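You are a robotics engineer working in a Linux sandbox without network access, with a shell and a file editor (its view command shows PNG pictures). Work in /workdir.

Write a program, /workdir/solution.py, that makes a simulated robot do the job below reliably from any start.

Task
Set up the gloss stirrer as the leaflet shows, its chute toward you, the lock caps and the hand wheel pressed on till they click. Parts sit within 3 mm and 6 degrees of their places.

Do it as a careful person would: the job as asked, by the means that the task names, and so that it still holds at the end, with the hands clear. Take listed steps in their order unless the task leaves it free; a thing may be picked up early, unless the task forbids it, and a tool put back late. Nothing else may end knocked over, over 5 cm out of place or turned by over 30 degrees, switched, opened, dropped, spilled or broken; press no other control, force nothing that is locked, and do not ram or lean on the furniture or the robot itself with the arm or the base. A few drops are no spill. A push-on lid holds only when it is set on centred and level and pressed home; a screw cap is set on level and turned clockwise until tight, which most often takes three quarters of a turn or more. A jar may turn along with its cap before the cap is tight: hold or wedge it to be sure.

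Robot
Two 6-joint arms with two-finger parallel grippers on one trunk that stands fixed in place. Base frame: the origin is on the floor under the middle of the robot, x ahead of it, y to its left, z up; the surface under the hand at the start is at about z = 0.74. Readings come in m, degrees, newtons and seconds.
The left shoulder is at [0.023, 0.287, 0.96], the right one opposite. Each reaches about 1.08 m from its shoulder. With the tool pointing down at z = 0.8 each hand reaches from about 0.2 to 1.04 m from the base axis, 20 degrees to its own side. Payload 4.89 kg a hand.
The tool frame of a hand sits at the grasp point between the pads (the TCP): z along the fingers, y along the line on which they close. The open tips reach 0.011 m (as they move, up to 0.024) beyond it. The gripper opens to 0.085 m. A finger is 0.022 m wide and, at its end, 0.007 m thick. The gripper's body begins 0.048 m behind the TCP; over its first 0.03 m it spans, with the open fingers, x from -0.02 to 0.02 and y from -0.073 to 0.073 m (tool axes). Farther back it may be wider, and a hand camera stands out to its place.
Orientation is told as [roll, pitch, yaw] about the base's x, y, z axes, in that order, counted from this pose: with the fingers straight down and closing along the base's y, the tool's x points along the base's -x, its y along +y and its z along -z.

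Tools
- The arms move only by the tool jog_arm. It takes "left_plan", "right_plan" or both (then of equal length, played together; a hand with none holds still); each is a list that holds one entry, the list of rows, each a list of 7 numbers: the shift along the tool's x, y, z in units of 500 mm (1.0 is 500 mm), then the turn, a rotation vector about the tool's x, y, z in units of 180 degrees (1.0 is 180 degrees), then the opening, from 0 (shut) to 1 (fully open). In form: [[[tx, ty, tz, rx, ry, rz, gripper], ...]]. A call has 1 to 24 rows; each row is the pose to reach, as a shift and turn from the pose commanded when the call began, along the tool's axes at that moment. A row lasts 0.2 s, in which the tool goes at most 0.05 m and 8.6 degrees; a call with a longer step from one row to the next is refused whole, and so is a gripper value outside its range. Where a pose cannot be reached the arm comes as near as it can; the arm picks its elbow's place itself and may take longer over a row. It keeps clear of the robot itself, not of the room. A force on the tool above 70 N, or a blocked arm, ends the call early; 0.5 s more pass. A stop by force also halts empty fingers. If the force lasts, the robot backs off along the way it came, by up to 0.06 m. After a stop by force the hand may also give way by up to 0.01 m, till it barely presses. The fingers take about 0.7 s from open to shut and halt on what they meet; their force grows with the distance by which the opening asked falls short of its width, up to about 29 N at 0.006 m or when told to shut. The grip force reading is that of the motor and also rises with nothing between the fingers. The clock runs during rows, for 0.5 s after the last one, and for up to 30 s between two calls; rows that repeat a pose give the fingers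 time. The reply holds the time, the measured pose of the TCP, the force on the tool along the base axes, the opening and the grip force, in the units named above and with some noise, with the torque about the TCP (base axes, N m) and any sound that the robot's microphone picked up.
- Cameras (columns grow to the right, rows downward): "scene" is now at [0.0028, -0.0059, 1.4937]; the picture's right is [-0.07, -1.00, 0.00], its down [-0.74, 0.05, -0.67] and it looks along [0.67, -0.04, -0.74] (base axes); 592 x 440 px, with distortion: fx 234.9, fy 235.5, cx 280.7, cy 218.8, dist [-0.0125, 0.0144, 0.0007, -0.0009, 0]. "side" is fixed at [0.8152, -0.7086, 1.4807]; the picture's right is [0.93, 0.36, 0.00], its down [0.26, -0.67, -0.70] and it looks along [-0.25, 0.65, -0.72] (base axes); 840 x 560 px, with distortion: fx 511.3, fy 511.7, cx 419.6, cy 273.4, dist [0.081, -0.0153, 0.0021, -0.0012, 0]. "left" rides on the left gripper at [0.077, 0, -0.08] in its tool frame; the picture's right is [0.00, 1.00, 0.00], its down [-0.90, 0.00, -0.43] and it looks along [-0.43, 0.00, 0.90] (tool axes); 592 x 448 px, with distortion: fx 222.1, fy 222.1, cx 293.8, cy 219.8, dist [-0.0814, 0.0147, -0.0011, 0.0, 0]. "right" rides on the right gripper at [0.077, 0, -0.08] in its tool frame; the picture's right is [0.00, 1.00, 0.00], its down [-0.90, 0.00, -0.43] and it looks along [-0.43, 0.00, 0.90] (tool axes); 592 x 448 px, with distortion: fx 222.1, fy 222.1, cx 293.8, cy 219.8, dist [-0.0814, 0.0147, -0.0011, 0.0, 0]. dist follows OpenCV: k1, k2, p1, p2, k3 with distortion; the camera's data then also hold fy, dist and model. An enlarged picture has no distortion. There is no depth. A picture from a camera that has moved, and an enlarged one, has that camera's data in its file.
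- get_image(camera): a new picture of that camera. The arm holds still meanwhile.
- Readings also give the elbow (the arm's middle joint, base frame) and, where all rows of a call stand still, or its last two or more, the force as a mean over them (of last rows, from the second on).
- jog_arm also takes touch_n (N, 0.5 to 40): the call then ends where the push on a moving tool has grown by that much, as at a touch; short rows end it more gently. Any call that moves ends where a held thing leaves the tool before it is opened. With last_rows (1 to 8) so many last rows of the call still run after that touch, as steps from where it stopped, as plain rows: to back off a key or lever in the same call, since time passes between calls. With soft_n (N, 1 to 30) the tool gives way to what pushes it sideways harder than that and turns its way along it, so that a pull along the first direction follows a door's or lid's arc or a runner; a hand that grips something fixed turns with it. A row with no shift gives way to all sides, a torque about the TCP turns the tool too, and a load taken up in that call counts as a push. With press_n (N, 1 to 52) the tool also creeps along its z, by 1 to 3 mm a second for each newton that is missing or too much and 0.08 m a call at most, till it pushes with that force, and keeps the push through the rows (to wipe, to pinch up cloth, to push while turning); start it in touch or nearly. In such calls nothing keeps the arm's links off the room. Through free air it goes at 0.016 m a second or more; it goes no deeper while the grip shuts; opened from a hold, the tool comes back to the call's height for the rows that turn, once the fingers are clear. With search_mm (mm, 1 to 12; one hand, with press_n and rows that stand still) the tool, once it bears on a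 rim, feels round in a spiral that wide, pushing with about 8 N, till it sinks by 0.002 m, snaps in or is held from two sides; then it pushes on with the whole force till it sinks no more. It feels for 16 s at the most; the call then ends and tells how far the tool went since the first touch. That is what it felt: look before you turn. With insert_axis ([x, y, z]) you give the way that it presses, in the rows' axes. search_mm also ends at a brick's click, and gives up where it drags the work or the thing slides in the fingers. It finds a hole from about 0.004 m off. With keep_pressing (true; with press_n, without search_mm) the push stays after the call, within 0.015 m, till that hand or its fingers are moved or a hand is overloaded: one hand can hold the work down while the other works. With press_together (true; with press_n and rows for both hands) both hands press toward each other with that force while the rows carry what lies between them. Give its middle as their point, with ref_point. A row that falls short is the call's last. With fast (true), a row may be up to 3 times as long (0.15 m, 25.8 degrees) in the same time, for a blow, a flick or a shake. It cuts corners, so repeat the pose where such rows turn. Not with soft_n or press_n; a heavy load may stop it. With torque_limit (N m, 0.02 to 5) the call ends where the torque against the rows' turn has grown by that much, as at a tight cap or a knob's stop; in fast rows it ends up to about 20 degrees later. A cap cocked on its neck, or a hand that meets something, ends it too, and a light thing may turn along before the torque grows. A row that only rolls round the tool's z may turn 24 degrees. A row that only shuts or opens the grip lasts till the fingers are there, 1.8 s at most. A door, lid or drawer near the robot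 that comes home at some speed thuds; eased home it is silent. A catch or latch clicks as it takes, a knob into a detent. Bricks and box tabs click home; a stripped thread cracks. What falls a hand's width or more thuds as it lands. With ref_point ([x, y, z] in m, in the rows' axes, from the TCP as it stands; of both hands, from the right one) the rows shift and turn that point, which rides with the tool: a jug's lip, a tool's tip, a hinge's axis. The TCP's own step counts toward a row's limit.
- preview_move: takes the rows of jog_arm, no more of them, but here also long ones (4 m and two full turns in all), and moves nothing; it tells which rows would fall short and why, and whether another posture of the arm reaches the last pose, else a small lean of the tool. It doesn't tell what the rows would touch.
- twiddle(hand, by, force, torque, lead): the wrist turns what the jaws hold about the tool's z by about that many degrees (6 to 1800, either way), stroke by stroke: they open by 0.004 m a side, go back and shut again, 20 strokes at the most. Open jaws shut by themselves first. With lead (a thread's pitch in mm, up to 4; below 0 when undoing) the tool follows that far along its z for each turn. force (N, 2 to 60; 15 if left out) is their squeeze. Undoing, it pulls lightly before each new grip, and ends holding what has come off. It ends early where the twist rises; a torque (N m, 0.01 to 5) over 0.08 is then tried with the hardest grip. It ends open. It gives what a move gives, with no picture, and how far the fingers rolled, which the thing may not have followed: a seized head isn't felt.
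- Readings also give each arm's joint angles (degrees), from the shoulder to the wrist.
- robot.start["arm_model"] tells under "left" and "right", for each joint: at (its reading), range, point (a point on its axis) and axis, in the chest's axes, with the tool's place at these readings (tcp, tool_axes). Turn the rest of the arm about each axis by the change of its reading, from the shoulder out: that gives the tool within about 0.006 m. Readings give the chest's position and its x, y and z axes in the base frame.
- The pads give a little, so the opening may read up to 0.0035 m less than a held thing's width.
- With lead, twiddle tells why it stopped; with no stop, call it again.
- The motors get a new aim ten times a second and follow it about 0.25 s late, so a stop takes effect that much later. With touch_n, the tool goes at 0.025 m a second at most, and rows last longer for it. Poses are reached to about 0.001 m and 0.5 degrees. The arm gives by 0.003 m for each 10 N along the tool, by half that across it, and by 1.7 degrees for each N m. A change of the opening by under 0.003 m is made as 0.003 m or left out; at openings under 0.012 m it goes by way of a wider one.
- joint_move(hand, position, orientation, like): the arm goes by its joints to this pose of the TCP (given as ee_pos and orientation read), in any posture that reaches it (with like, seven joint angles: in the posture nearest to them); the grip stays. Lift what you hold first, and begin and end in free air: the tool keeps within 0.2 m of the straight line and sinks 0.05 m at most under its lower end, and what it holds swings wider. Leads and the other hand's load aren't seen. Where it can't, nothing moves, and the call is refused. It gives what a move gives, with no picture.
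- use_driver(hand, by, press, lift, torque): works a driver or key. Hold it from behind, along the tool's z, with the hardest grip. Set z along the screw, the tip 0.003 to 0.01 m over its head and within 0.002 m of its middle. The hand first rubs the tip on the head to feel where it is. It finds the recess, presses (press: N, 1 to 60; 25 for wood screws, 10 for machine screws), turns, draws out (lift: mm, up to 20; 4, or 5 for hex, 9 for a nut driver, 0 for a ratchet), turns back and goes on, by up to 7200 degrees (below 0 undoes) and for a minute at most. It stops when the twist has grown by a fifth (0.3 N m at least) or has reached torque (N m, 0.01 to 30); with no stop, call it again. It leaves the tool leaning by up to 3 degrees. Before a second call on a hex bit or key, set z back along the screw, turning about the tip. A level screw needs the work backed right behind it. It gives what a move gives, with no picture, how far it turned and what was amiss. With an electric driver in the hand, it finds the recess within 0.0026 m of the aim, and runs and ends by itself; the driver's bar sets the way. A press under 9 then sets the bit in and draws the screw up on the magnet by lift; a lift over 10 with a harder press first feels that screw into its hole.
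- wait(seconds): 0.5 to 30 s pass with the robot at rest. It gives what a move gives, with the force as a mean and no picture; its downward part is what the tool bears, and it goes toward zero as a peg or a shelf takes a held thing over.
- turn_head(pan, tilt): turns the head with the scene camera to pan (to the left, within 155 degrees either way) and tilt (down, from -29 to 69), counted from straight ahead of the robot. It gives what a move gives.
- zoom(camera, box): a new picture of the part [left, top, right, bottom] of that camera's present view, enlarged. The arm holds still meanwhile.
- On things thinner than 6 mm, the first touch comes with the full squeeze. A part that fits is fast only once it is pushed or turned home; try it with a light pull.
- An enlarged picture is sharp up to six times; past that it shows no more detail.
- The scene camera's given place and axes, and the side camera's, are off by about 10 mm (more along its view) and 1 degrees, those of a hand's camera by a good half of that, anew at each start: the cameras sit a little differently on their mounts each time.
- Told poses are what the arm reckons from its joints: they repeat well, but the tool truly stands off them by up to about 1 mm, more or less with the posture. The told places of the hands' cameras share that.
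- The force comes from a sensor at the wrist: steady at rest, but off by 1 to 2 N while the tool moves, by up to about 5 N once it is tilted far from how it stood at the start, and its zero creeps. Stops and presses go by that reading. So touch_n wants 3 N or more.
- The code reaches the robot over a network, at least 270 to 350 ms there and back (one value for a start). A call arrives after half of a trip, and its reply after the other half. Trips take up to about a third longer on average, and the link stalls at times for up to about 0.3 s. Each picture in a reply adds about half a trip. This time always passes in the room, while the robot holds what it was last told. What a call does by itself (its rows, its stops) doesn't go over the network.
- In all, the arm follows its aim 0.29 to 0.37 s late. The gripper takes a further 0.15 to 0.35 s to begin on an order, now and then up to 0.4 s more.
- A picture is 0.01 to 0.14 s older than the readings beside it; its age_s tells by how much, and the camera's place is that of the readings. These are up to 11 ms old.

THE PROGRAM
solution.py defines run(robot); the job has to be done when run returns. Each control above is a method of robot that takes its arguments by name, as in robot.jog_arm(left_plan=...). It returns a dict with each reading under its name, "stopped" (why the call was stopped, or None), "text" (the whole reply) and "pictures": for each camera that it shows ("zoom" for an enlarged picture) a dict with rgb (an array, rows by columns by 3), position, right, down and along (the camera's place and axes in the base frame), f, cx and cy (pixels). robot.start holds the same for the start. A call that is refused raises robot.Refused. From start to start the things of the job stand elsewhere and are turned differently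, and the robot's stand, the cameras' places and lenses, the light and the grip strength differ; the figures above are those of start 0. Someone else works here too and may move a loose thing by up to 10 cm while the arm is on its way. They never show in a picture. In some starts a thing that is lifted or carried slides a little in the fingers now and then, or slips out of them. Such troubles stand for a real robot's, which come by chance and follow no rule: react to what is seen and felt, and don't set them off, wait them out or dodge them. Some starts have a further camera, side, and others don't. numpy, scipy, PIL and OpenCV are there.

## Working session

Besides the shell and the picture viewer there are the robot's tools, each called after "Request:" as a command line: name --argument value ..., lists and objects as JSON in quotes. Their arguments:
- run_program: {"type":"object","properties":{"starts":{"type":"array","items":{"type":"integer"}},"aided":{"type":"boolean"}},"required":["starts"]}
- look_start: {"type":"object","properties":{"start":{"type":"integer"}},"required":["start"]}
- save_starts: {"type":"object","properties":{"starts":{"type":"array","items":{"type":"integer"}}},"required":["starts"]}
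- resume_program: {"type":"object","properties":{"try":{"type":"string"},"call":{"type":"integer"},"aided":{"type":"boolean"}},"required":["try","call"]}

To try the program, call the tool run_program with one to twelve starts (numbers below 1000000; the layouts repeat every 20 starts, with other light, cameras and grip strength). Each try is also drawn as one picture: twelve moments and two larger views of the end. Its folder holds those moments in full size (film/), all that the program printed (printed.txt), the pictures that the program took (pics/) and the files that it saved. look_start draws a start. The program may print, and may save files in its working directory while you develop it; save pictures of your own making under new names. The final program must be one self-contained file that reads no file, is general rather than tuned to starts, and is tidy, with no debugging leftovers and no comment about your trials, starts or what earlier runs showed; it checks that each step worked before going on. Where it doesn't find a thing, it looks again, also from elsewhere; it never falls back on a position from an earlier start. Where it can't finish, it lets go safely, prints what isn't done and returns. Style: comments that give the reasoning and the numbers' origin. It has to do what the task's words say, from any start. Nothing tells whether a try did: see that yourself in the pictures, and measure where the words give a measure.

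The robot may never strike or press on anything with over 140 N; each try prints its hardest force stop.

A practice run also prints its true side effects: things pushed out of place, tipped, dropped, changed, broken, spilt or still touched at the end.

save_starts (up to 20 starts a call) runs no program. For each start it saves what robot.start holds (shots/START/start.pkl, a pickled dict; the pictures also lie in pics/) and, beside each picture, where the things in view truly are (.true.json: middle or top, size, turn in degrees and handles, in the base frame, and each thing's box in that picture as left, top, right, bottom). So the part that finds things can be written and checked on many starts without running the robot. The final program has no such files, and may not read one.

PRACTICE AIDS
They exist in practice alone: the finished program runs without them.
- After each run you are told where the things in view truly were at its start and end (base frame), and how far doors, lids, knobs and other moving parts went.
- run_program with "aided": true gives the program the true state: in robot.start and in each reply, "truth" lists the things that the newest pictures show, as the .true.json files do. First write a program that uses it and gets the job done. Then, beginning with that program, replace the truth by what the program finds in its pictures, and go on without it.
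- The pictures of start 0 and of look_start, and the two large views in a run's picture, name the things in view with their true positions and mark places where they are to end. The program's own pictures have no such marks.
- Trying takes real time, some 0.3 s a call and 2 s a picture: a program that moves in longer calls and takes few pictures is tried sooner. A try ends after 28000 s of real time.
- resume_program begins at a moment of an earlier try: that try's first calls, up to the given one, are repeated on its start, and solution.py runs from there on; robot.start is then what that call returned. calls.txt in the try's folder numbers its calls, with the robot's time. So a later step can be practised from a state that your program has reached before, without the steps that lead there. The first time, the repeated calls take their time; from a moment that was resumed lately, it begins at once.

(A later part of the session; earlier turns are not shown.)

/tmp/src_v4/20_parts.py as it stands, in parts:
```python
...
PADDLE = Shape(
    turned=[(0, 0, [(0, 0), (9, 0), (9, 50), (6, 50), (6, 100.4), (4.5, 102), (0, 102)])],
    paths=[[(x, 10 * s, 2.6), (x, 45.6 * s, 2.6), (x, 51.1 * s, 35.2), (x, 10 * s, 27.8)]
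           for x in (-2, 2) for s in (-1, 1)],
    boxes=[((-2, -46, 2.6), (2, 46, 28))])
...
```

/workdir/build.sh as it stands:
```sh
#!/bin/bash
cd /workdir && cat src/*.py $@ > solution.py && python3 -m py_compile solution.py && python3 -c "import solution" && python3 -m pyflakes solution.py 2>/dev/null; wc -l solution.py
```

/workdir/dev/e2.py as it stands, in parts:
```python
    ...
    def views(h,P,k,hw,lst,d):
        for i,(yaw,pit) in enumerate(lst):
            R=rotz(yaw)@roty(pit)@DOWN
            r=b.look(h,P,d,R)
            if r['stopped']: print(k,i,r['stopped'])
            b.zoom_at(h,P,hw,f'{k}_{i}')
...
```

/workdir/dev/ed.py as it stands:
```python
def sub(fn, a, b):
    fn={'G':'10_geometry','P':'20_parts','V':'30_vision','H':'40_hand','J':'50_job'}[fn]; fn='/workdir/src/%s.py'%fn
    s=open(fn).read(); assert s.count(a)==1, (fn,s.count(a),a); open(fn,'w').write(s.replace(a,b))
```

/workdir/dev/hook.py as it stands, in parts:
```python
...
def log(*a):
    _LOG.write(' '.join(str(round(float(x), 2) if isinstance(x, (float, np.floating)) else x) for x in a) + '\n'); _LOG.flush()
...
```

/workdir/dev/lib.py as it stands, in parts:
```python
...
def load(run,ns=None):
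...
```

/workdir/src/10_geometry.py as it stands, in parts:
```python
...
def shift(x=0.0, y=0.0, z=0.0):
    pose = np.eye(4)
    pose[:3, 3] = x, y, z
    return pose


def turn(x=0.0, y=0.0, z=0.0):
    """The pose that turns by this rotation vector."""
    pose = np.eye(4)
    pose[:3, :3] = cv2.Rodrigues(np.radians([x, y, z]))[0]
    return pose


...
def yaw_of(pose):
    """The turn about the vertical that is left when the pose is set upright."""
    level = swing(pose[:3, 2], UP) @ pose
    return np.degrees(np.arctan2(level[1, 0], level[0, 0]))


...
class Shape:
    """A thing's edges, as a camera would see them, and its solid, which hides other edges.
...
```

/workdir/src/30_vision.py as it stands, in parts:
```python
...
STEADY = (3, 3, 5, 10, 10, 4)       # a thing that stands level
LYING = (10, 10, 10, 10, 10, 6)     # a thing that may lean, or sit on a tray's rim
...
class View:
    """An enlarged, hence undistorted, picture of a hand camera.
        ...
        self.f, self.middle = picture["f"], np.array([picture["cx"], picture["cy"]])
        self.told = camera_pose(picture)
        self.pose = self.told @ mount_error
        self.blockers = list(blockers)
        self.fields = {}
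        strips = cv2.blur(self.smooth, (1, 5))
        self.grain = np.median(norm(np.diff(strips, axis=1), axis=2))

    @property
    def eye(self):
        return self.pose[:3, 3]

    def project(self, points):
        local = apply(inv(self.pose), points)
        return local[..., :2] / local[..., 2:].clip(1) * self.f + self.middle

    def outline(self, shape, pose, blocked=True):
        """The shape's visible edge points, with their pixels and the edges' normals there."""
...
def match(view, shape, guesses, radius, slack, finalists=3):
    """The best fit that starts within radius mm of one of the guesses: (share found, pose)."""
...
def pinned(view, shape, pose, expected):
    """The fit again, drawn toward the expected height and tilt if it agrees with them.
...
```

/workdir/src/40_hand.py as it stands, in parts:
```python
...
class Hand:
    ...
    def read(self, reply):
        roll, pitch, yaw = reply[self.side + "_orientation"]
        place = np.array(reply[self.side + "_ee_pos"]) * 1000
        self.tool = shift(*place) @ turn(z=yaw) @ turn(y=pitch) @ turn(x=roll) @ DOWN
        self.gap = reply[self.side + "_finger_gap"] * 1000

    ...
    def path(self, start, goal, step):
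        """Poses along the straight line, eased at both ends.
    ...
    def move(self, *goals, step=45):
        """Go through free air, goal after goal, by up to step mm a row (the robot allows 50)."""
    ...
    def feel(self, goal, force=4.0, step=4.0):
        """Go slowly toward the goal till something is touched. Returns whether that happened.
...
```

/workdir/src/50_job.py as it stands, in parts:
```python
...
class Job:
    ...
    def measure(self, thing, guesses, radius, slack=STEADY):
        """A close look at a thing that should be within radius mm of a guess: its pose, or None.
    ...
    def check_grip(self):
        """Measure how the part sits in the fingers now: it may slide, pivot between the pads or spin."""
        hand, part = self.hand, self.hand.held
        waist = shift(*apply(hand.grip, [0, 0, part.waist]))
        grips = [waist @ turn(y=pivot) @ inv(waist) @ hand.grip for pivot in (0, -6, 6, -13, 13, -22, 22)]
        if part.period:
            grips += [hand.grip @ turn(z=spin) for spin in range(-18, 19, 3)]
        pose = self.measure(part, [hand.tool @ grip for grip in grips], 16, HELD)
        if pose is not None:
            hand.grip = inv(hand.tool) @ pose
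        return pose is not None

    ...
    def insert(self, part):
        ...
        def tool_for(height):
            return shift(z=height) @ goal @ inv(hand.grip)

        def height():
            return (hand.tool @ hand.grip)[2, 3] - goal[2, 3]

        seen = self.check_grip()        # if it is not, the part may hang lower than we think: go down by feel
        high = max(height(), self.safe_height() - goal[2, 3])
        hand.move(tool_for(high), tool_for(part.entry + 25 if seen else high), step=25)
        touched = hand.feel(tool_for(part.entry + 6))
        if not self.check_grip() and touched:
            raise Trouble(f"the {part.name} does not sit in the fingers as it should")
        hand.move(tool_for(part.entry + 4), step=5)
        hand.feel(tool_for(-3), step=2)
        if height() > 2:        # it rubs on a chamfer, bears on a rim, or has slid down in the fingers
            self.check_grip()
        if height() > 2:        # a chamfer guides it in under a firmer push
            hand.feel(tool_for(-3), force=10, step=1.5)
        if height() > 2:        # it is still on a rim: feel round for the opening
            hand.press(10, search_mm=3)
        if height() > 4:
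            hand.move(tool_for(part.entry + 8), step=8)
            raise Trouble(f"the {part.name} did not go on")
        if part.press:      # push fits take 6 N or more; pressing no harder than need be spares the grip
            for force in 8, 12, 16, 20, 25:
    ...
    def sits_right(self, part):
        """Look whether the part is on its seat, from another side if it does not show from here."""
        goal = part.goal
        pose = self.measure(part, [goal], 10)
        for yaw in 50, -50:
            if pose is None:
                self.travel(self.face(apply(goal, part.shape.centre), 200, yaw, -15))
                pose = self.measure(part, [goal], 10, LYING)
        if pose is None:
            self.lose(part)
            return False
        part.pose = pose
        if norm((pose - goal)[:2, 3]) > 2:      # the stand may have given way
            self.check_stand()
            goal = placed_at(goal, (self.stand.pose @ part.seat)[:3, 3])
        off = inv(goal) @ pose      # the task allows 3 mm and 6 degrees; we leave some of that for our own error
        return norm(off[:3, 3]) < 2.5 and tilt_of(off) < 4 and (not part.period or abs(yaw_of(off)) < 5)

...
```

```bash
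cd /workdir; cp solution.py /tmp/solution_022.py; d=runs/022_start1021; ls $d; ls $d/pics | grep -c png; grep -n -i -E "heard|stopped|left the" $d/calls.txt | cut -c1-200 | head -40; sed -n 1,5p $d/calls.txt | cut -c1-200
```

```text
calls.txt
film
film.png
pics
printed.txt
solution.py
73
1 3.5 s jog_arm
2 7.4 s jog_arm
3 7.8 s zoom
4 11.8 s zoom
5 17.8 s jog_arm
```

View /workdir/runs/022_start1021/film.png

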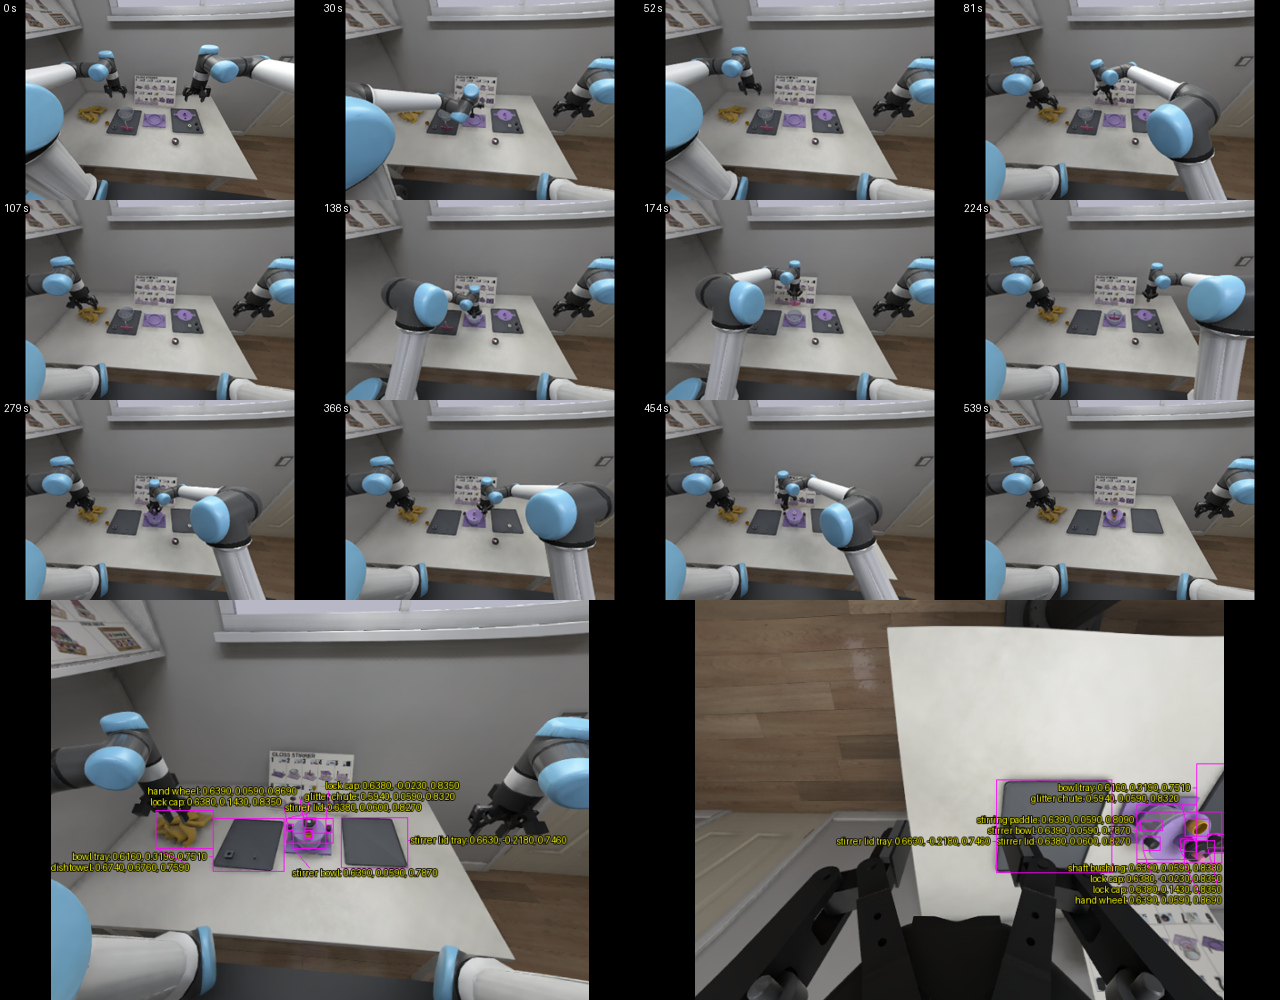

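```bash
cd /workdir && d=runs/022_start1021; ls $d/pics | grep png | tr '\n' ' '; python3 - <<'E'
import glob,cv2,numpy as np,os
fs=sorted(f for f in glob.glob('/workdir/runs/022_start1021/pics/*.png') if 'zoom' in f)[-42:]
ims=[]
for f in fs:
    c=cv2.resize(cv2.imread(f),(256,194),interpolation=cv2.INTER_AREA); cv2.putText(c,os.path.basename(f)[:3],(2,20),0,0.7,(0,255,255),2); ims.append(c)
cv2.imwrite('/tmp/a.png',np.vstack([np.hstack(ims[i:i+7]) for i in range(0,42,7)]))
E
sed -n 68,219p $d/calls.txt | awk '{printf "%s:%s%s ", $1, int($2), ($4=="zoom"?"z":"")}'
```

```text
000_left.png 000_right.png 000_scene.png 000_side.png 004_zoom.png 005_zoom.png 008_zoom.png 011_zoom.png 014_zoom.png 017_zoom.png 020_zoom.png 023_zoom.png 024_zoom.png 025_zoom.png 027_zoom.png 032_zoom.png 035_zoom.png 038_zoom.png 041_zoom.png 044_zoom.png 047_zoom.png 048_zoom.png 049_zoom.png 051_zoom.png 052_zoom.png 053_zoom.png 057_zoom.png 066_zoom.png 067_zoom.png 071_zoom.png 077_zoom.png 079_zoom.png 090_zoom.png 091_zoom.png 094_zoom.png 100_zoom.png 105_zoom.png 115_zoom.png 116_zoom.png 117_zoom.png 118_zoom.png 120_zoom.png 121_zoom.png 123_zoom.png 130_zoom.png 131_zoom.png 135_zoom.png 141_zoom.png 143_zoom.png 152_zoom.png 154_zoom.png 157_zoom.png 166_zoom.png 169_zoom.png 176_zoom.png 177_zoom.png 181_zoom.png 190_zoom.png 194_zoom.png 201_zoom.png 202_zoom.png 206_zoom.png 211_zoom.png 215_zoom.png 224_zoom.png 225_zoom.png 228_zoom.png 239_zoom.png 243_zoom.png 252_zoom.png 253_zoom.png 257_zoom.png 263_zoom.png 68:181 69:182z 70:184 71:188 72:190 73:193 74:194z 75:199 76:201 77:206 78:206z 79:211 80:214 81:217 82:218 83:220 84:223 85:226 86:227z 87:230z 88:233z 89:235z 90:237z 91:239z 92:244 93:244z 94:249 95:252 96:254 97:257 98:261 99:261z 100:263z 101:267 102:269 103:269z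 104:273 105:279 106:281 107:284 108:284z 109:290 110:290z 111:292 112:294 113:297 114:300 115:302 116:308 117:309 118:310z 119:310z 120:313 121:316 122:316z 123:318 124:321 125:323 126:325 127:328 128:331 129:332 130:332z 131:338 132:340 133:340z 134:343 135:346 136:349 137:351 138:356 139:356z 140:357z 141:360 142:361 143:363 144:364z 145:366 146:369 147:371 148:373 149:375 150:378 151:380 152:380z 153:384 154:386 155:386z 156:389 157:392 158:394 159:396 160:401 161:402 162:403z 163:403z 164:406 165:408 166:409z 167:411 168:416 169:418 170:421 171:421z 172:428 173:430 174:430z 175:433 176:434 177:438 178:441 179:444 180:450 181:454 182:454z 183:455z 184:458 185:460 186:461z 187:463 188:466 189:468 190:470 191:472 192:474 193:477 194:480 195:482 196:482z 197:488 198:490 199:495 200:496z 201:498 202:502 203:504 204:506 205:508 206:513 207:515 208:515z 209:516z 210:519 211:521 212:523 213:523z 214:525 215:528 216:530 217:533 218:533z 219:538 
```

View /tmp/a.png

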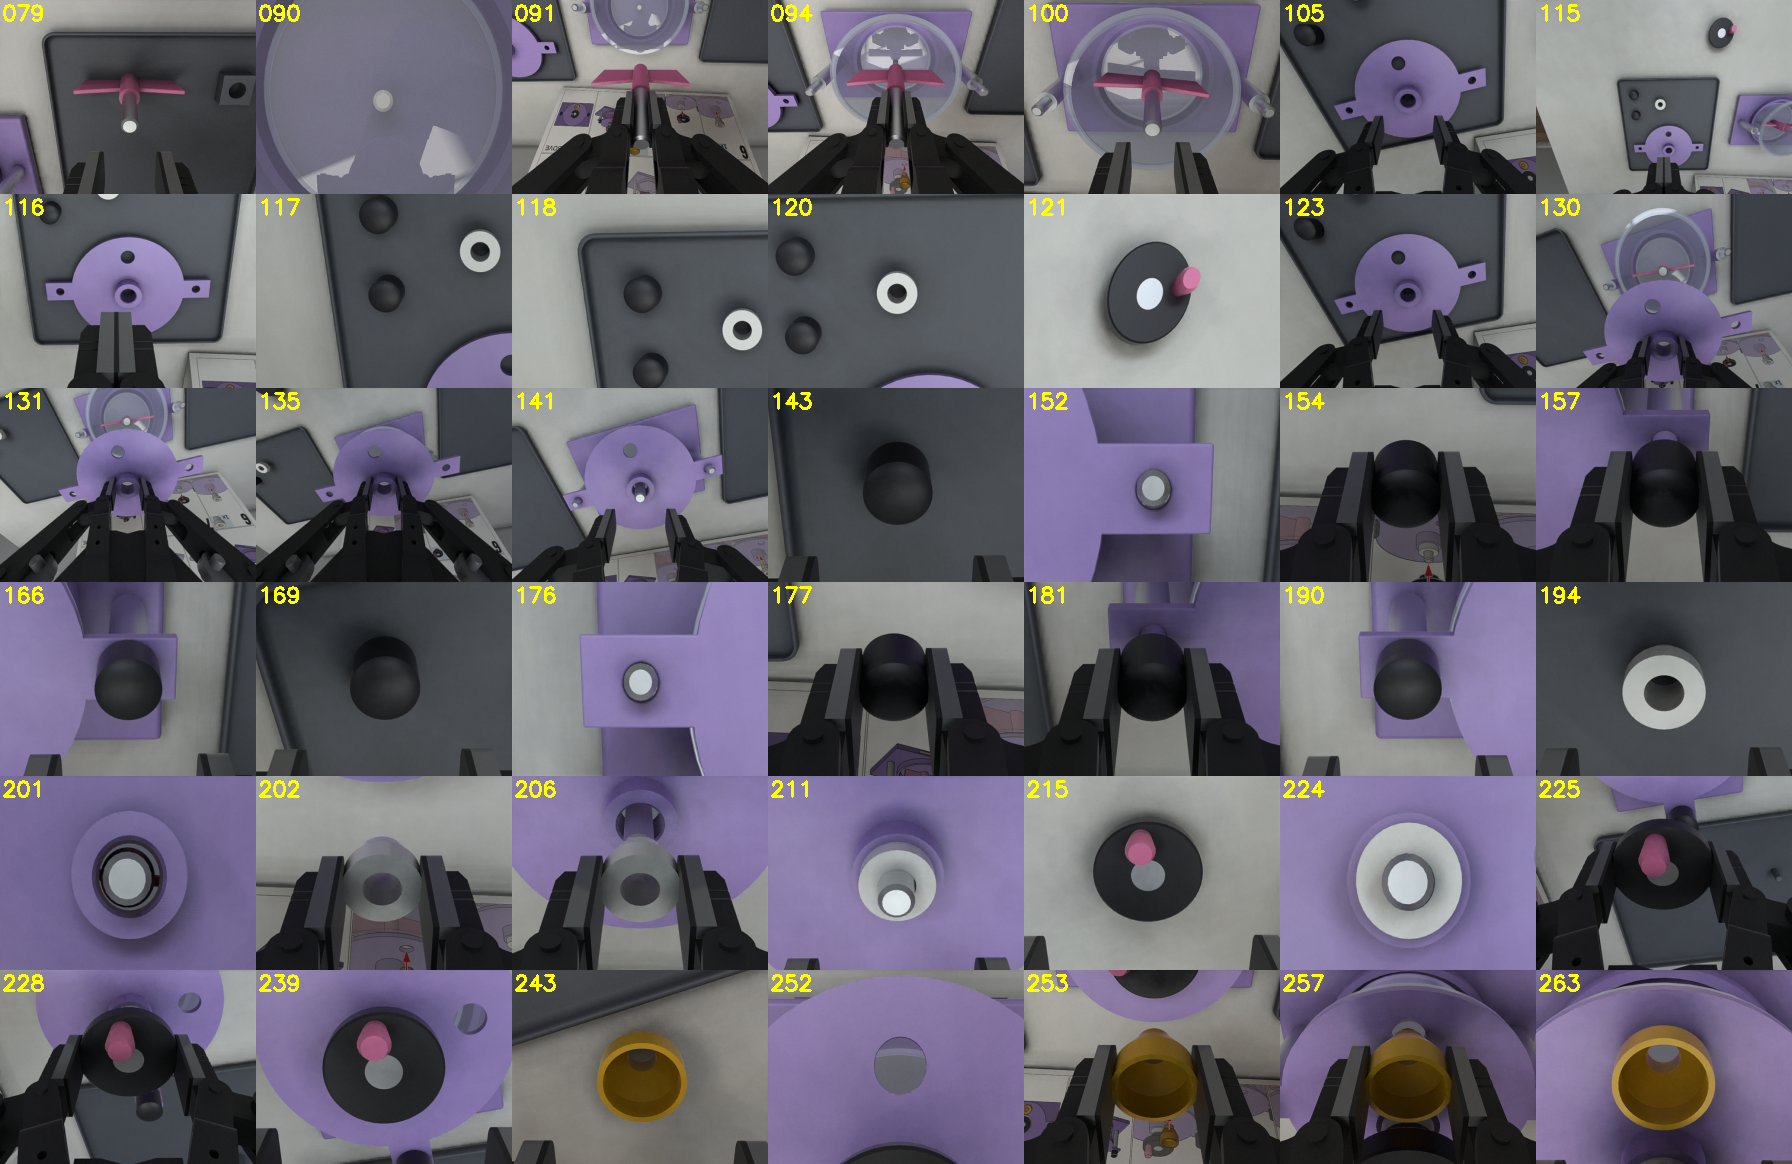

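```bash
cd /workdir && cat > solution.py <<'E'
def run(robot):
    for cam in "right", "scene":
        for t in robot.get_image(camera=cam).get("truth", []):
            if any(k in t["name"] for k in ("paddle", "bushing", "wheel")):
                print(cam, {k: v for k, v in t.items() if k != "box"})
E
```

```text
(no output)
```

Request:
resume_program --try "022_start1021" --call 171 --aided true

```text
start 1021: the program ran to its end; ended at 424 s after 2 calls; force stops 0; side effects: none; picture: runs/023_start1021/film.png
truly, at the start (base frame, m): stirrer bowl middle [0.666, 0.318, 0.777], turned -91.0 degrees; stirring paddle middle [0.531, 0.281, 0.795], turned -91.0 degrees; stirrer lid middle [0.715, -0.217, 0.757], turned -89.0 degrees; shaft bushing middle [0.589, -0.239, 0.754], turned -89.0 degrees; glitter chute middle [0.569, 0.467, 0.755], turned -16.0 degrees; lock cap middle [0.567, -0.304, 0.754], turned -89.0 degrees; lock cap middle [0.619, -0.303, 0.754], turned -89.0 degrees; hand wheel middle [0.443, -0.109, 0.76], turned 102.0 degrees; bowl tray middle [0.616, 0.319, 0.751], turned -91.0 degrees; stirrer lid tray middle [0.663, -0.218, 0.746], turned -89.0 degrees; stirrer stand middle [0.638, 0.06, 0.789], turned -90.0 degrees
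truly, at the end (base frame, m): stirrer bowl middle [0.638, 0.059, 0.787], turned -91.0 degrees; stirring paddle middle [0.638, 0.06, 0.809], turned -96.0 degrees; stirrer lid middle [0.638, 0.06, 0.827], turned -90.0 degrees; shaft bushing middle [0.638, 0.06, 0.838], turned -72.0 degrees; glitter chute middle [0.569, 0.467, 0.755], turned -16.0 degrees; lock cap middle [0.638, -0.023, 0.835], turned -89.0 degrees; lock cap middle [0.638, 0.143, 0.835], turned -89.0 degrees; hand wheel middle [0.443, -0.109, 0.76], turned 102.0 degrees; stirrer stand middle [0.638, 0.06, 0.789], turned -90.0 degrees; stirrer leaflet middle [0.925, 0.073, 0.873], turned -93.0 degrees; bowl tray middle [0.616, 0.319, 0.751], turned -91.0 degrees; stirrer lid tray middle [0.663, -0.218, 0.746], turned -89.0 degrees; dishtowel middle [0.674, 0.676, 0.759], its own corners [[0.647, 0.761, 0.743], [0.568, 0.603, 0.743], [0.762, 0.585, 0.743], [0.71, 0.812, 0.743]], 31% lying open
right {'name': 'stirring paddle', 'centre': [0.638, 0.06, 0.809], 'size': [0.104, 0.018, 0.102], 'yaw': -96.0, 'tilt': 0, 'foot_top_z': [0.758, 0.86]}
right {'name': 'shaft bushing', 'centre': [0.638, 0.06, 0.838], 'size': [0.026, 0.026, 0.02], 'yaw': -72.0, 'tilt': 0, 'foot_top_z': [0.828, 0.848]}
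right {'name': 'hand wheel', 'centre': [0.443, -0.109, 0.76], 'size': [0.052, 0.052, 0.04], 'yaw': 102.0, 'tilt': 0, 'foot_top_z': [0.74, 0.78]}
scene {'name': 'stirring paddle', 'centre': [0.638, 0.06, 0.809], 'size': [0.104, 0.018, 0.102], 'yaw': -96.0, 'tilt': 0, 'foot_top_z': [0.758, 0.86]}
scene {'name': 'shaft bushing', 'centre': [0.638, 0.06, 0.838], 'size': [0.026, 0.026, 0.02], 'yaw': -72.0, 'tilt': 0, 'foot_top_z': [0.828, 0.848]}
scene {'name': 'hand wheel', 'centre': [0.443, -0.109, 0.76], 'size': [0.052, 0.052, 0.04], 'yaw': 102.0, 'tilt': 0, 'foot_top_z': [0.74, 0.78]}
```

Request:
resume_program --try "022_start1021" --call 166 --aided true

```text
start 1021: the program ran to its end; ended at 411 s after 2 calls; force stops 0; side effects: stirrer bush is still touched; picture: runs/024_start1021/film.png
truly, at the start (base frame, m): stirrer bowl middle [0.666, 0.318, 0.777], turned -91.0 degrees; stirring paddle middle [0.531, 0.281, 0.795], turned -91.0 degrees; stirrer lid middle [0.715, -0.217, 0.757], turned -89.0 degrees; shaft bushing middle [0.589, -0.239, 0.754], turned -89.0 degrees; glitter chute middle [0.569, 0.467, 0.755], turned -16.0 degrees; lock cap middle [0.567, -0.304, 0.754], turned -89.0 degrees; lock cap middle [0.619, -0.303, 0.754], turned -89.0 degrees; hand wheel middle [0.443, -0.109, 0.76], turned 102.0 degrees; bowl tray middle [0.616, 0.319, 0.751], turned -91.0 degrees; stirrer lid tray middle [0.663, -0.218, 0.746], turned -89.0 degrees; stirrer stand middle [0.638, 0.06, 0.789], turned -90.0 degrees
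truly, at the end (base frame, m): stirrer bowl middle [0.638, 0.059, 0.787], turned -91.0 degrees; stirring paddle middle [0.638, 0.06, 0.809], turned -96.0 degrees; stirrer lid middle [0.638, 0.06, 0.827], turned -90.0 degrees; shaft bushing middle [0.638, 0.06, 0.876], turned -72.0 degrees; glitter chute middle [0.569, 0.467, 0.755], turned -16.0 degrees; lock cap middle [0.638, -0.023, 0.835], turned -89.0 degrees; lock cap middle [0.638, 0.143, 0.835], turned -89.0 degrees; hand wheel middle [0.443, -0.109, 0.76], turned 102.0 degrees; stirrer stand middle [0.638, 0.06, 0.789], turned -90.0 degrees; stirrer leaflet middle [0.925, 0.073, 0.873], turned -93.0 degrees; bowl tray middle [0.616, 0.319, 0.751], turned -91.0 degrees; stirrer lid tray middle [0.663, -0.218, 0.746], turned -89.0 degrees; dishtowel middle [0.674, 0.676, 0.759], its own corners [[0.647, 0.761, 0.743], [0.568, 0.603, 0.743], [0.762, 0.585, 0.743], [0.71, 0.812, 0.743]], 31% lying open
right {'name': 'stirring paddle', 'centre': [0.638, 0.06, 0.809], 'size': [0.104, 0.018, 0.102], 'yaw': -96.0, 'tilt': 0, 'foot_top_z': [0.758, 0.86]}
right {'name': 'shaft bushing', 'centre': [0.638, 0.06, 0.876], 'size': [0.026, 0.026, 0.02], 'yaw': -72.0, 'tilt': 0, 'foot_top_z': [0.866, 0.886]}
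right {'name': 'hand wheel', 'centre': [0.443, -0.109, 0.76], 'size': [0.052, 0.052, 0.04], 'yaw': 102.0, 'tilt': 0, 'foot_top_z': [0.74, 0.78]}
scene {'name': 'stirring paddle', 'centre': [0.638, 0.06, 0.809], 'size': [0.104, 0.018, 0.102], 'yaw': -96.0, 'tilt': 0, 'foot_top_z': [0.758, 0.86]}
scene {'name': 'shaft bushing', 'centre': [0.638, 0.06, 0.876], 'size': [0.026, 0.026, 0.02], 'yaw': -72.0, 'tilt': 0, 'foot_top_z': [0.866, 0.886]}
scene {'name': 'hand wheel', 'centre': [0.443, -0.109, 0.76], 'size': [0.052, 0.052, 0.04], 'yaw': 102.0, 'tilt': 0, 'foot_top_z': [0.74, 0.78]}
```

Request:
resume_program --try "022_start1021" --call 78 --aided true

```text
start 1021: the program ran to its end; ended at 208 s after 2 calls; force stops 0; side effects: none; picture: runs/025_start1021/film.png
truly, at the start (base frame, m): stirrer bowl middle [0.666, 0.318, 0.777], turned -91.0 degrees; stirring paddle middle [0.531, 0.281, 0.795], turned -91.0 degrees; stirrer lid middle [0.715, -0.217, 0.757], turned -89.0 degrees; shaft bushing middle [0.589, -0.239, 0.754], turned -89.0 degrees; glitter chute middle [0.569, 0.467, 0.755], turned -16.0 degrees; lock cap middle [0.567, -0.304, 0.754], turned -89.0 degrees; lock cap middle [0.619, -0.303, 0.754], turned -89.0 degrees; hand wheel middle [0.443, -0.109, 0.76], turned 102.0 degrees; bowl tray middle [0.616, 0.319, 0.751], turned -91.0 degrees; stirrer lid tray middle [0.663, -0.218, 0.746], turned -89.0 degrees; stirrer stand middle [0.638, 0.06, 0.789], turned -90.0 degrees
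truly, at the end (base frame, m): stirrer bowl middle [0.638, 0.059, 0.787], turned -91.0 degrees; stirring paddle middle [0.638, 0.059, 0.809], turned -96.0 degrees; stirrer lid middle [0.715, -0.217, 0.757], turned -89.0 degrees; shaft bushing middle [0.589, -0.239, 0.754], turned -89.0 degrees; glitter chute middle [0.569, 0.467, 0.755], turned -16.0 degrees; lock cap middle [0.567, -0.304, 0.754], turned -89.0 degrees; lock cap middle [0.619, -0.303, 0.754], turned -89.0 degrees; hand wheel middle [0.443, -0.109, 0.76], turned 102.0 degrees; stirrer lid tray middle [0.663, -0.218, 0.746], turned -89.0 degrees; stirrer stand middle [0.638, 0.06, 0.789], turned -90.0 degrees; stirrer leaflet middle [0.925, 0.073, 0.873], turned -93.0 degrees; bowl tray middle [0.616, 0.319, 0.751], turned -91.0 degrees; dishtowel middle [0.674, 0.676, 0.759], its own corners [[0.647, 0.761, 0.743], [0.568, 0.603, 0.743], [0.762, 0.585, 0.743], [0.71, 0.812, 0.743]], 31% lying open
right {'name': 'stirring paddle', 'centre': [0.638, 0.059, 0.809], 'size': [0.104, 0.018, 0.102], 'yaw': -96.0, 'tilt': 0, 'foot_top_z': [0.758, 0.86]}
right {'name': 'shaft bushing', 'centre': [0.589, -0.239, 0.754], 'size': [0.026, 0.026, 0.02], 'yaw': -89.0, 'tilt': 0, 'foot_top_z': [0.744, 0.764]}
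right {'name': 'hand wheel', 'centre': [0.443, -0.109, 0.76], 'size': [0.052, 0.052, 0.04], 'yaw': 102.0, 'tilt': 0, 'foot_top_z': [0.74, 0.78]}
scene {'name': 'stirring paddle', 'centre': [0.638, 0.059, 0.809], 'size': [0.104, 0.018, 0.102], 'yaw': -96.0, 'tilt': 0, 'foot_top_z': [0.758, 0.86]}
scene {'name': 'shaft bushing', 'centre': [0.589, -0.239, 0.754], 'size': [0.026, 0.026, 0.02], 'yaw': -89.0, 'tilt': 0, 'foot_top_z': [0.744, 0.764]}
scene {'name': 'hand wheel', 'centre': [0.443, -0.109, 0.76], 'size': [0.052, 0.052, 0.04], 'yaw': 102.0, 'tilt': 0, 'foot_top_z': [0.74, 0.78]}
```

Request:
resume_program --try "022_start1021" --call 75 --aided true

```text
start 1021: the program ran to its end; ended at 201 s after 2 calls; force stops 0; side effects: none; picture: runs/026_start1021/film.png
truly, at the start (base frame, m): stirrer bowl middle [0.666, 0.318, 0.777], turned -91.0 degrees; stirring paddle middle [0.531, 0.281, 0.795], turned -91.0 degrees; stirrer lid middle [0.715, -0.217, 0.757], turned -89.0 degrees; shaft bushing middle [0.589, -0.239, 0.754], turned -89.0 degrees; glitter chute middle [0.569, 0.467, 0.755], turned -16.0 degrees; lock cap middle [0.567, -0.304, 0.754], turned -89.0 degrees; lock cap middle [0.619, -0.303, 0.754], turned -89.0 degrees; hand wheel middle [0.443, -0.109, 0.76], turned 102.0 degrees; bowl tray middle [0.616, 0.319, 0.751], turned -91.0 degrees; stirrer lid tray middle [0.663, -0.218, 0.746], turned -89.0 degrees; stirrer stand middle [0.638, 0.06, 0.789], turned -90.0 degrees
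truly, at the end (base frame, m): stirrer bowl middle [0.638, 0.059, 0.787], turned -91.0 degrees; stirring paddle middle [0.638, 0.059, 0.809], turned -96.0 degrees; stirrer lid middle [0.715, -0.217, 0.757], turned -89.0 degrees; shaft bushing middle [0.589, -0.239, 0.754], turned -89.0 degrees; glitter chute middle [0.569, 0.467, 0.755], turned -16.0 degrees; lock cap middle [0.567, -0.304, 0.754], turned -89.0 degrees; lock cap middle [0.619, -0.303, 0.754], turned -89.0 degrees; hand wheel middle [0.443, -0.109, 0.76], turned 102.0 degrees; bowl tray middle [0.616, 0.319, 0.751], turned -91.0 degrees; dishtowel middle [0.674, 0.676, 0.759], its own corners [[0.647, 0.761, 0.743], [0.568, 0.603, 0.743], [0.762, 0.585, 0.743], [0.71, 0.812, 0.743]], 31% lying open; stirrer lid tray middle [0.663, -0.218, 0.746], turned -89.0 degrees
right {'name': 'stirring paddle', 'centre': [0.638, 0.059, 0.809], 'size': [0.104, 0.018, 0.102], 'yaw': -96.0, 'tilt': 0, 'foot_top_z': [0.758, 0.86]}
right {'name': 'shaft bushing', 'centre': [0.589, -0.239, 0.754], 'size': [0.026, 0.026, 0.02], 'yaw': -89.0, 'tilt': 0, 'foot_top_z': [0.744, 0.764]}
right {'name': 'hand wheel', 'centre': [0.443, -0.109, 0.76], 'size': [0.052, 0.052, 0.04], 'yaw': 102.0, 'tilt': 0, 'foot_top_z': [0.74, 0.78]}
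scene {'name': 'stirring paddle', 'centre': [0.638, 0.059, 0.809], 'size': [0.104, 0.018, 0.102], 'yaw': -96.0, 'tilt': 0, 'foot_top_z': [0.758, 0.86]}
scene {'name': 'shaft bushing', 'centre': [0.589, -0.239, 0.754], 'size': [0.026, 0.026, 0.02], 'yaw': -89.0, 'tilt': 0, 'foot_top_z': [0.744, 0.764]}
scene {'name': 'hand wheel', 'centre': [0.443, -0.109, 0.76], 'size': [0.052, 0.052, 0.04], 'yaw': 102.0, 'tilt': 0, 'foot_top_z': [0.74, 0.78]}
```

```bash
cd /workdir && ./build.sh dev/hook.py; python3 - <<'E'
import cv2,numpy as np
ims=[cv2.imread(f'/workdir/runs/022_start1021/pics/{n:03d}_zoom.png') for n in (79,91,94,100)]
cv2.imwrite('/tmp/a.png',np.vstack([np.hstack(ims[:2]),np.hstack(ims[2:])]))
E
```

```text
1502 solution.py
```

View /tmp/a.png

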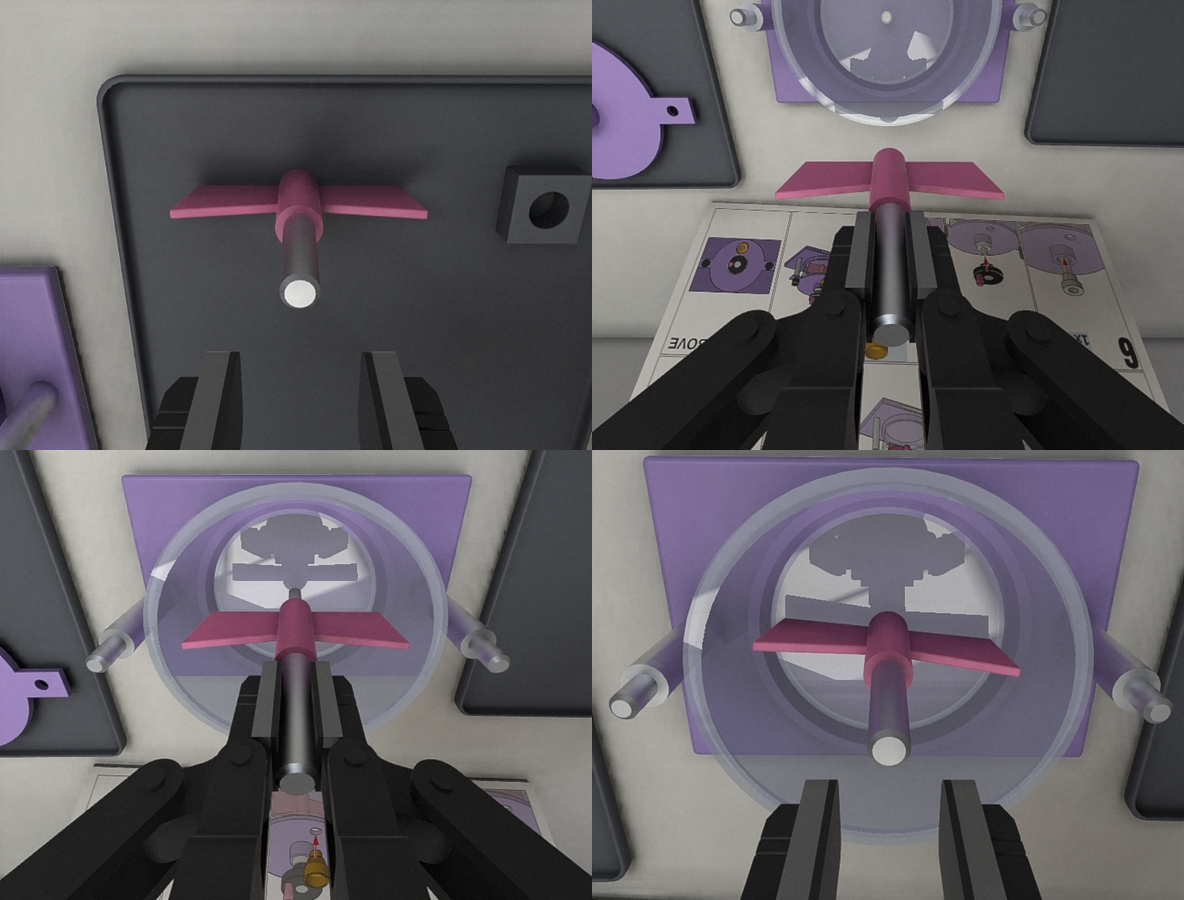

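Request:
run_program --starts '[1021]' --aided true

```text
start 1021: the program ran to its end; ended at 542 s after 222 calls; force stops 0; side effects: none; picture: runs/027_start1021/film.png
truly, at the start (base frame, m): stirrer bowl middle [0.666, 0.318, 0.777], turned -91.0 degrees; stirring paddle middle [0.531, 0.281, 0.795], turned -91.0 degrees; stirrer lid middle [0.715, -0.217, 0.757], turned -89.0 degrees; shaft bushing middle [0.589, -0.239, 0.754], turned -89.0 degrees; glitter chute middle [0.569, 0.467, 0.755], turned -16.0 degrees; lock cap middle [0.567, -0.304, 0.754], turned -89.0 degrees; lock cap middle [0.619, -0.303, 0.754], turned -89.0 degrees; hand wheel middle [0.443, -0.109, 0.76], turned 102.0 degrees; bowl tray middle [0.616, 0.319, 0.751], turned -91.0 degrees; stirrer lid tray middle [0.663, -0.218, 0.746], turned -89.0 degrees; stirrer stand middle [0.638, 0.06, 0.789], turned -90.0 degrees
truly, at the end (base frame, m): stirrer bowl middle [0.638, 0.06, 0.787], turned -99.0 degrees; stirring paddle middle [0.638, 0.06, 0.809], turned -89.0 degrees; stirrer lid middle [0.638, 0.06, 0.827], turned -90.0 degrees; shaft bushing middle [0.638, 0.06, 0.838], turned -90.0 degrees; glitter chute middle [0.594, 0.06, 0.832], turned -73.0 degrees; lock cap middle [0.638, -0.023, 0.835], turned -76.0 degrees; lock cap middle [0.638, 0.143, 0.835], turned -75.0 degrees; hand wheel middle [0.638, 0.06, 0.869], turned -91.0 degrees; bowl tray middle [0.616, 0.319, 0.751], turned -91.0 degrees; dishtowel middle [0.674, 0.676, 0.759], its own corners [[0.647, 0.761, 0.743], [0.568, 0.603, 0.743], [0.762, 0.585, 0.743], [0.71, 0.812, 0.743]], 31% lying open; stirrer lid tray middle [0.663, -0.218, 0.746], turned -89.0 degrees
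Trying again, as the left hand did not get where it should: stopped in row 7 (left hand): the held thing left the tool; the commanded pose is now the measured one.
The stirrer is set up.
```

```bash
cd /workdir && cat > /tmp/t3.py <<'E'
exec(open('/workdir/dev/lib.py').read())
import json
R=[r for r in pickle.load(open('/workdir/runs/027_start1021/views.pkl','rb')) if r['name']=='PADDLE']
r=R[-1]; err=inv(r['told'])@r['pose']; goal=r['guess']; print(goal[:3,3],yaw_of(goal),r['q'],yaw_of(r['fit']))
J=json.load(open('/workdir/runs/022_start1021/pics/100_zoom.json')); J['rgb']=cv2.imread('/workdir/runs/022_start1021/pics/100_zoom.png')[...,::-1]
bl=[(globals()[s] if isinstance(s,str) else Shape(boxes=s),p) for s,p in r['blockers']]
v=View(J,err,bl)
for name,g in (('one',[goal]),('spins',[goal@turn(z=s) for s in (0,*range(-18,19,3))])):
    for sl in STEADY,LYING:
        q,P=match(v,PADDLE,g,10,sl); Q=pinned(v,PADDLE,P,goal); print(name,sl,round(q,2),yaw_of(P).round(2),yaw_of(Q).round(2),(Q-goal)[:3,3])
E
python3 /tmp/t3.py; grep -h -E "^(touch at|seated)" runs/016*/log.txt runs/013*/log.txt | awk '{printf "%s ", ($1=="touch"? "T"$3 : "Y"$NF"|")} END{print ""}' | cut -c1-2200
```

```text
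[637.78  59.97 757.76] 0.05983449120792039 0.8765822784810127 0.4613306871045112
one (3, 3, 5, 10, 10, 4) 0.6 -0.86 -0.94 [ 0.18  0.   -0.45]
one (10, 10, 10, 10, 10, 6) 0.61 -0.87 -0.93 [ 0.19  0.   -0.46]
spins (3, 3, 5, 10, 10, 4) 0.89 -5.57 -5.58 [ 0.16  0.   -0.3 ]
spins (10, 10, 10, 10, 10, 6) 0.89 -5.57 -5.58 [ 0.16  0.   -0.31]
T0.71 Y0.2| T0.72 Y0.17| T-0.57 Y0.05| T9.24 Y0.1| T8.96 Y-0.0| T0.11 Y-19.71| T0.43 Y-1.59| T-0.16 Y0.2| T0.01 Y0.11| T0.28 Y0.15| T16.44 Y-0.14| T1.51 Y-0.4| T8.86 Y0.1| T0.83 Y-0.1| T0.68 Y-0.62| T-0.12 Y39.8| T0.75 Y-20.1| T0.27 Y179.68| T-0.08 Y0.04| T1.04 Y0.1| T9.24 Y0.02| T0.64 Y-0.1| T0.83 Y-0.13| T-0.4 Y-59.9| T0.39 Y0.0| T0.25 Y179.77| T-0.91 Y0.15| T0.76 Y0.1| T0.83 Y0.02| T0.7 Y0.01| T0.26 Y0.14| T0.03 Y0.0| T0.07 Y0.2| T0.31 Y-0.27| T-0.65 Y0.24| T0.86 Y0.2| T8.92 Y0.1| T0.21 Y0.0| T0.31 Y-0.14| T-0.47 Y0.13| T-0.67 Y0.2| T-0.81 Y179.92| T-0.09 Y0.06| T1.39 Y0.11| T9.43 Y0.0| T1.01 Y0.2| T1.31 Y0.19| T-0.95 Y-0.1| T0.82 Y0.3| T0.82 Y0.09| T15.36 Y-0.01| T1.8 Y0.39| T1.68 Y-0.1| T0.65 Y-0.1| T0.86 Y-0.4| T0.32 Y70.2| T1.31 Y-0.3| T0.42 Y179.8| T-0.15 Y0.12| T9.6 Y0.11| T9.57 Y0.12| T0.85 Y-0.1| T0.84 Y-0.09| T-0.26 Y-69.7| T-0.74 Y-0.0| T-0.61 Y0.06| T-0.04 Y0.16| T1.71 Y0.01| T1.26 Y0.03| T0.68 Y0.0| T0.86 Y0.02| T-1.39 Y-0.18| T-1.28 Y-0.2| T-1.32 Y0.06| T-0.26 Y0.05| T1.3 Y-0.2| T1.24 Y-0.1| T0.42 Y0.3| T0.98 Y0.26| T-1.81 Y0.3| T0.27 Y0.0| T0.28 Y179.85| T-0.48 Y0.12| T1.38 Y-0.0| T9.65 Y-0.1| T0.25 Y0.3| T0.83 Y0.67| T-0.55 Y-80.09| T0.39 Y0.0| T1.21 Y-0.22| T15.38 Y0.46| T-0.01 Y0.65| T1.3 Y-0.2| T1.19 Y0.2| T0.57 Y-0.3| T0.9 Y0.31| T-0.59 Y-89.81| T1.7 Y0.1| T-0.79 Y0.08| T0.18 Y0.01| T1.26 Y0.29| T8.74 Y0.17| T0.5 Y0.2| T0.88 Y-0.86| T-1.27 Y0.1| T0.31 Y0.2| T0.19 Y-0.42| T-0.42 Y0.0| T1.31 Y0.3| T1.46 Y0.27| T1.29 Y0.1|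 T0.65 Y-0.12| T-0.35 Y-0.2| T-0.36 Y0.1| T-0.26 Y-0.01| T-0.38 Y0.13| T1.24 Y-0.2| T1.3 Y0.2| T0.41 Y0.1| T0.82 Y-0.62| T-0.7 Y-102.4| 
```

```bash
cd /workdir && cat > /tmp/e5.py <<'E'
exec(open('/workdir/dev/ed.py').read())
sub('P', '''    @property
    def centre(self):''', '''    def spun(self, pose):
        """The pose and, unless the thing is round, the same turned a little about its axis."""
        return [pose @ turn(z=spin) for spin in (sorted(range(-18, 19, 3), key=abs) if self.period else [0])]

    @property
    def centre(self):''')
sub('J', '''        grips = [waist @ turn(y=pivot) @ inv(waist) @ hand.grip for pivot in (0, -6, 6, -13, 13, -22, 22)]
        if part.period:
            grips += [hand.grip @ turn(z=spin) for spin in range(-18, 19, 3)]
''', '''        grips = part.spun(hand.grip)
        grips += [waist @ turn(y=pivot) @ inv(waist) @ hand.grip for pivot in (-6, 6, -13, 13, -22, 22)]
''')
sub('J', '''        if height() > 2:        # it rubs on a chamfer, bears on a rim, or has slid down in the fingers
            self.check_grip()
''', '''        if height() > 2 or part.period:     # it may have slid or spun in the fingers on the way down
            self.check_grip()
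        if part.period and abs(yaw_of(inv(goal) @ hand.tool @ hand.grip)) > 2:
            eased = height() + 3            # off its seat, so that it drags nothing round
            hand.move(shift(z=3) @ hand.tool, tool_for(eased), step=5)
            hand.feel(tool_for(-3), step=2)
''')
sub('J', '''        pose = self.measure(part, [goal], 10)
''', '''        pose = self.measure(part, part.spun(goal), 10)
''')
sub('J', '''                pose = self.measure(part, [goal], 10, LYING)
''', '''                pose = self.measure(part, part.spun(goal), 10, LYING)
''')
sub('J', 'abs(yaw_of(off)) < 5)', 'abs(yaw_of(off)) < 4.5)')
E
python3 /tmp/e5.py; cat > dev/spin.py <<'E'


# ======== development only: the part is taken to be spun against the truth on its last way down
_cg = Job.check_grip
_ins = Job.insert
def _sins(self, part):
    _STATE['cg'] = 0; _STATE['ins'] = True
    try: _ins(self, part)
    finally: _STATE['ins'] = False
def _scg(self):
    ok = _cg(self); h = self.hand; part = h.held
    _STATE['cg'] = _STATE.get('cg', 0) + 1
    log('GRIP', part.name, _STATE['cg'], ok, 'yaw', yaw_of(h.tool @ h.grip), 'z', (h.tool @ h.grip)[2, 3] - part.goal[2, 3] if part.goal is not None else None)
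    if _STATE.get('ins') and _STATE['cg'] == 2 and part.period and part.name not in _STATE:
        _STATE[part.name] = a = _STATE['rng'].choice([-1, 1]) * _STATE['rng'].uniform(4, 12)
        h.grip = h.grip @ turn(z=a); log('SPIN', part.name, a)
    return ok
Job.check_grip = _scg; Job.insert = _sins
E
./build.sh dev/hook.py dev/spin.py
```

```text
1527 solution.py
```

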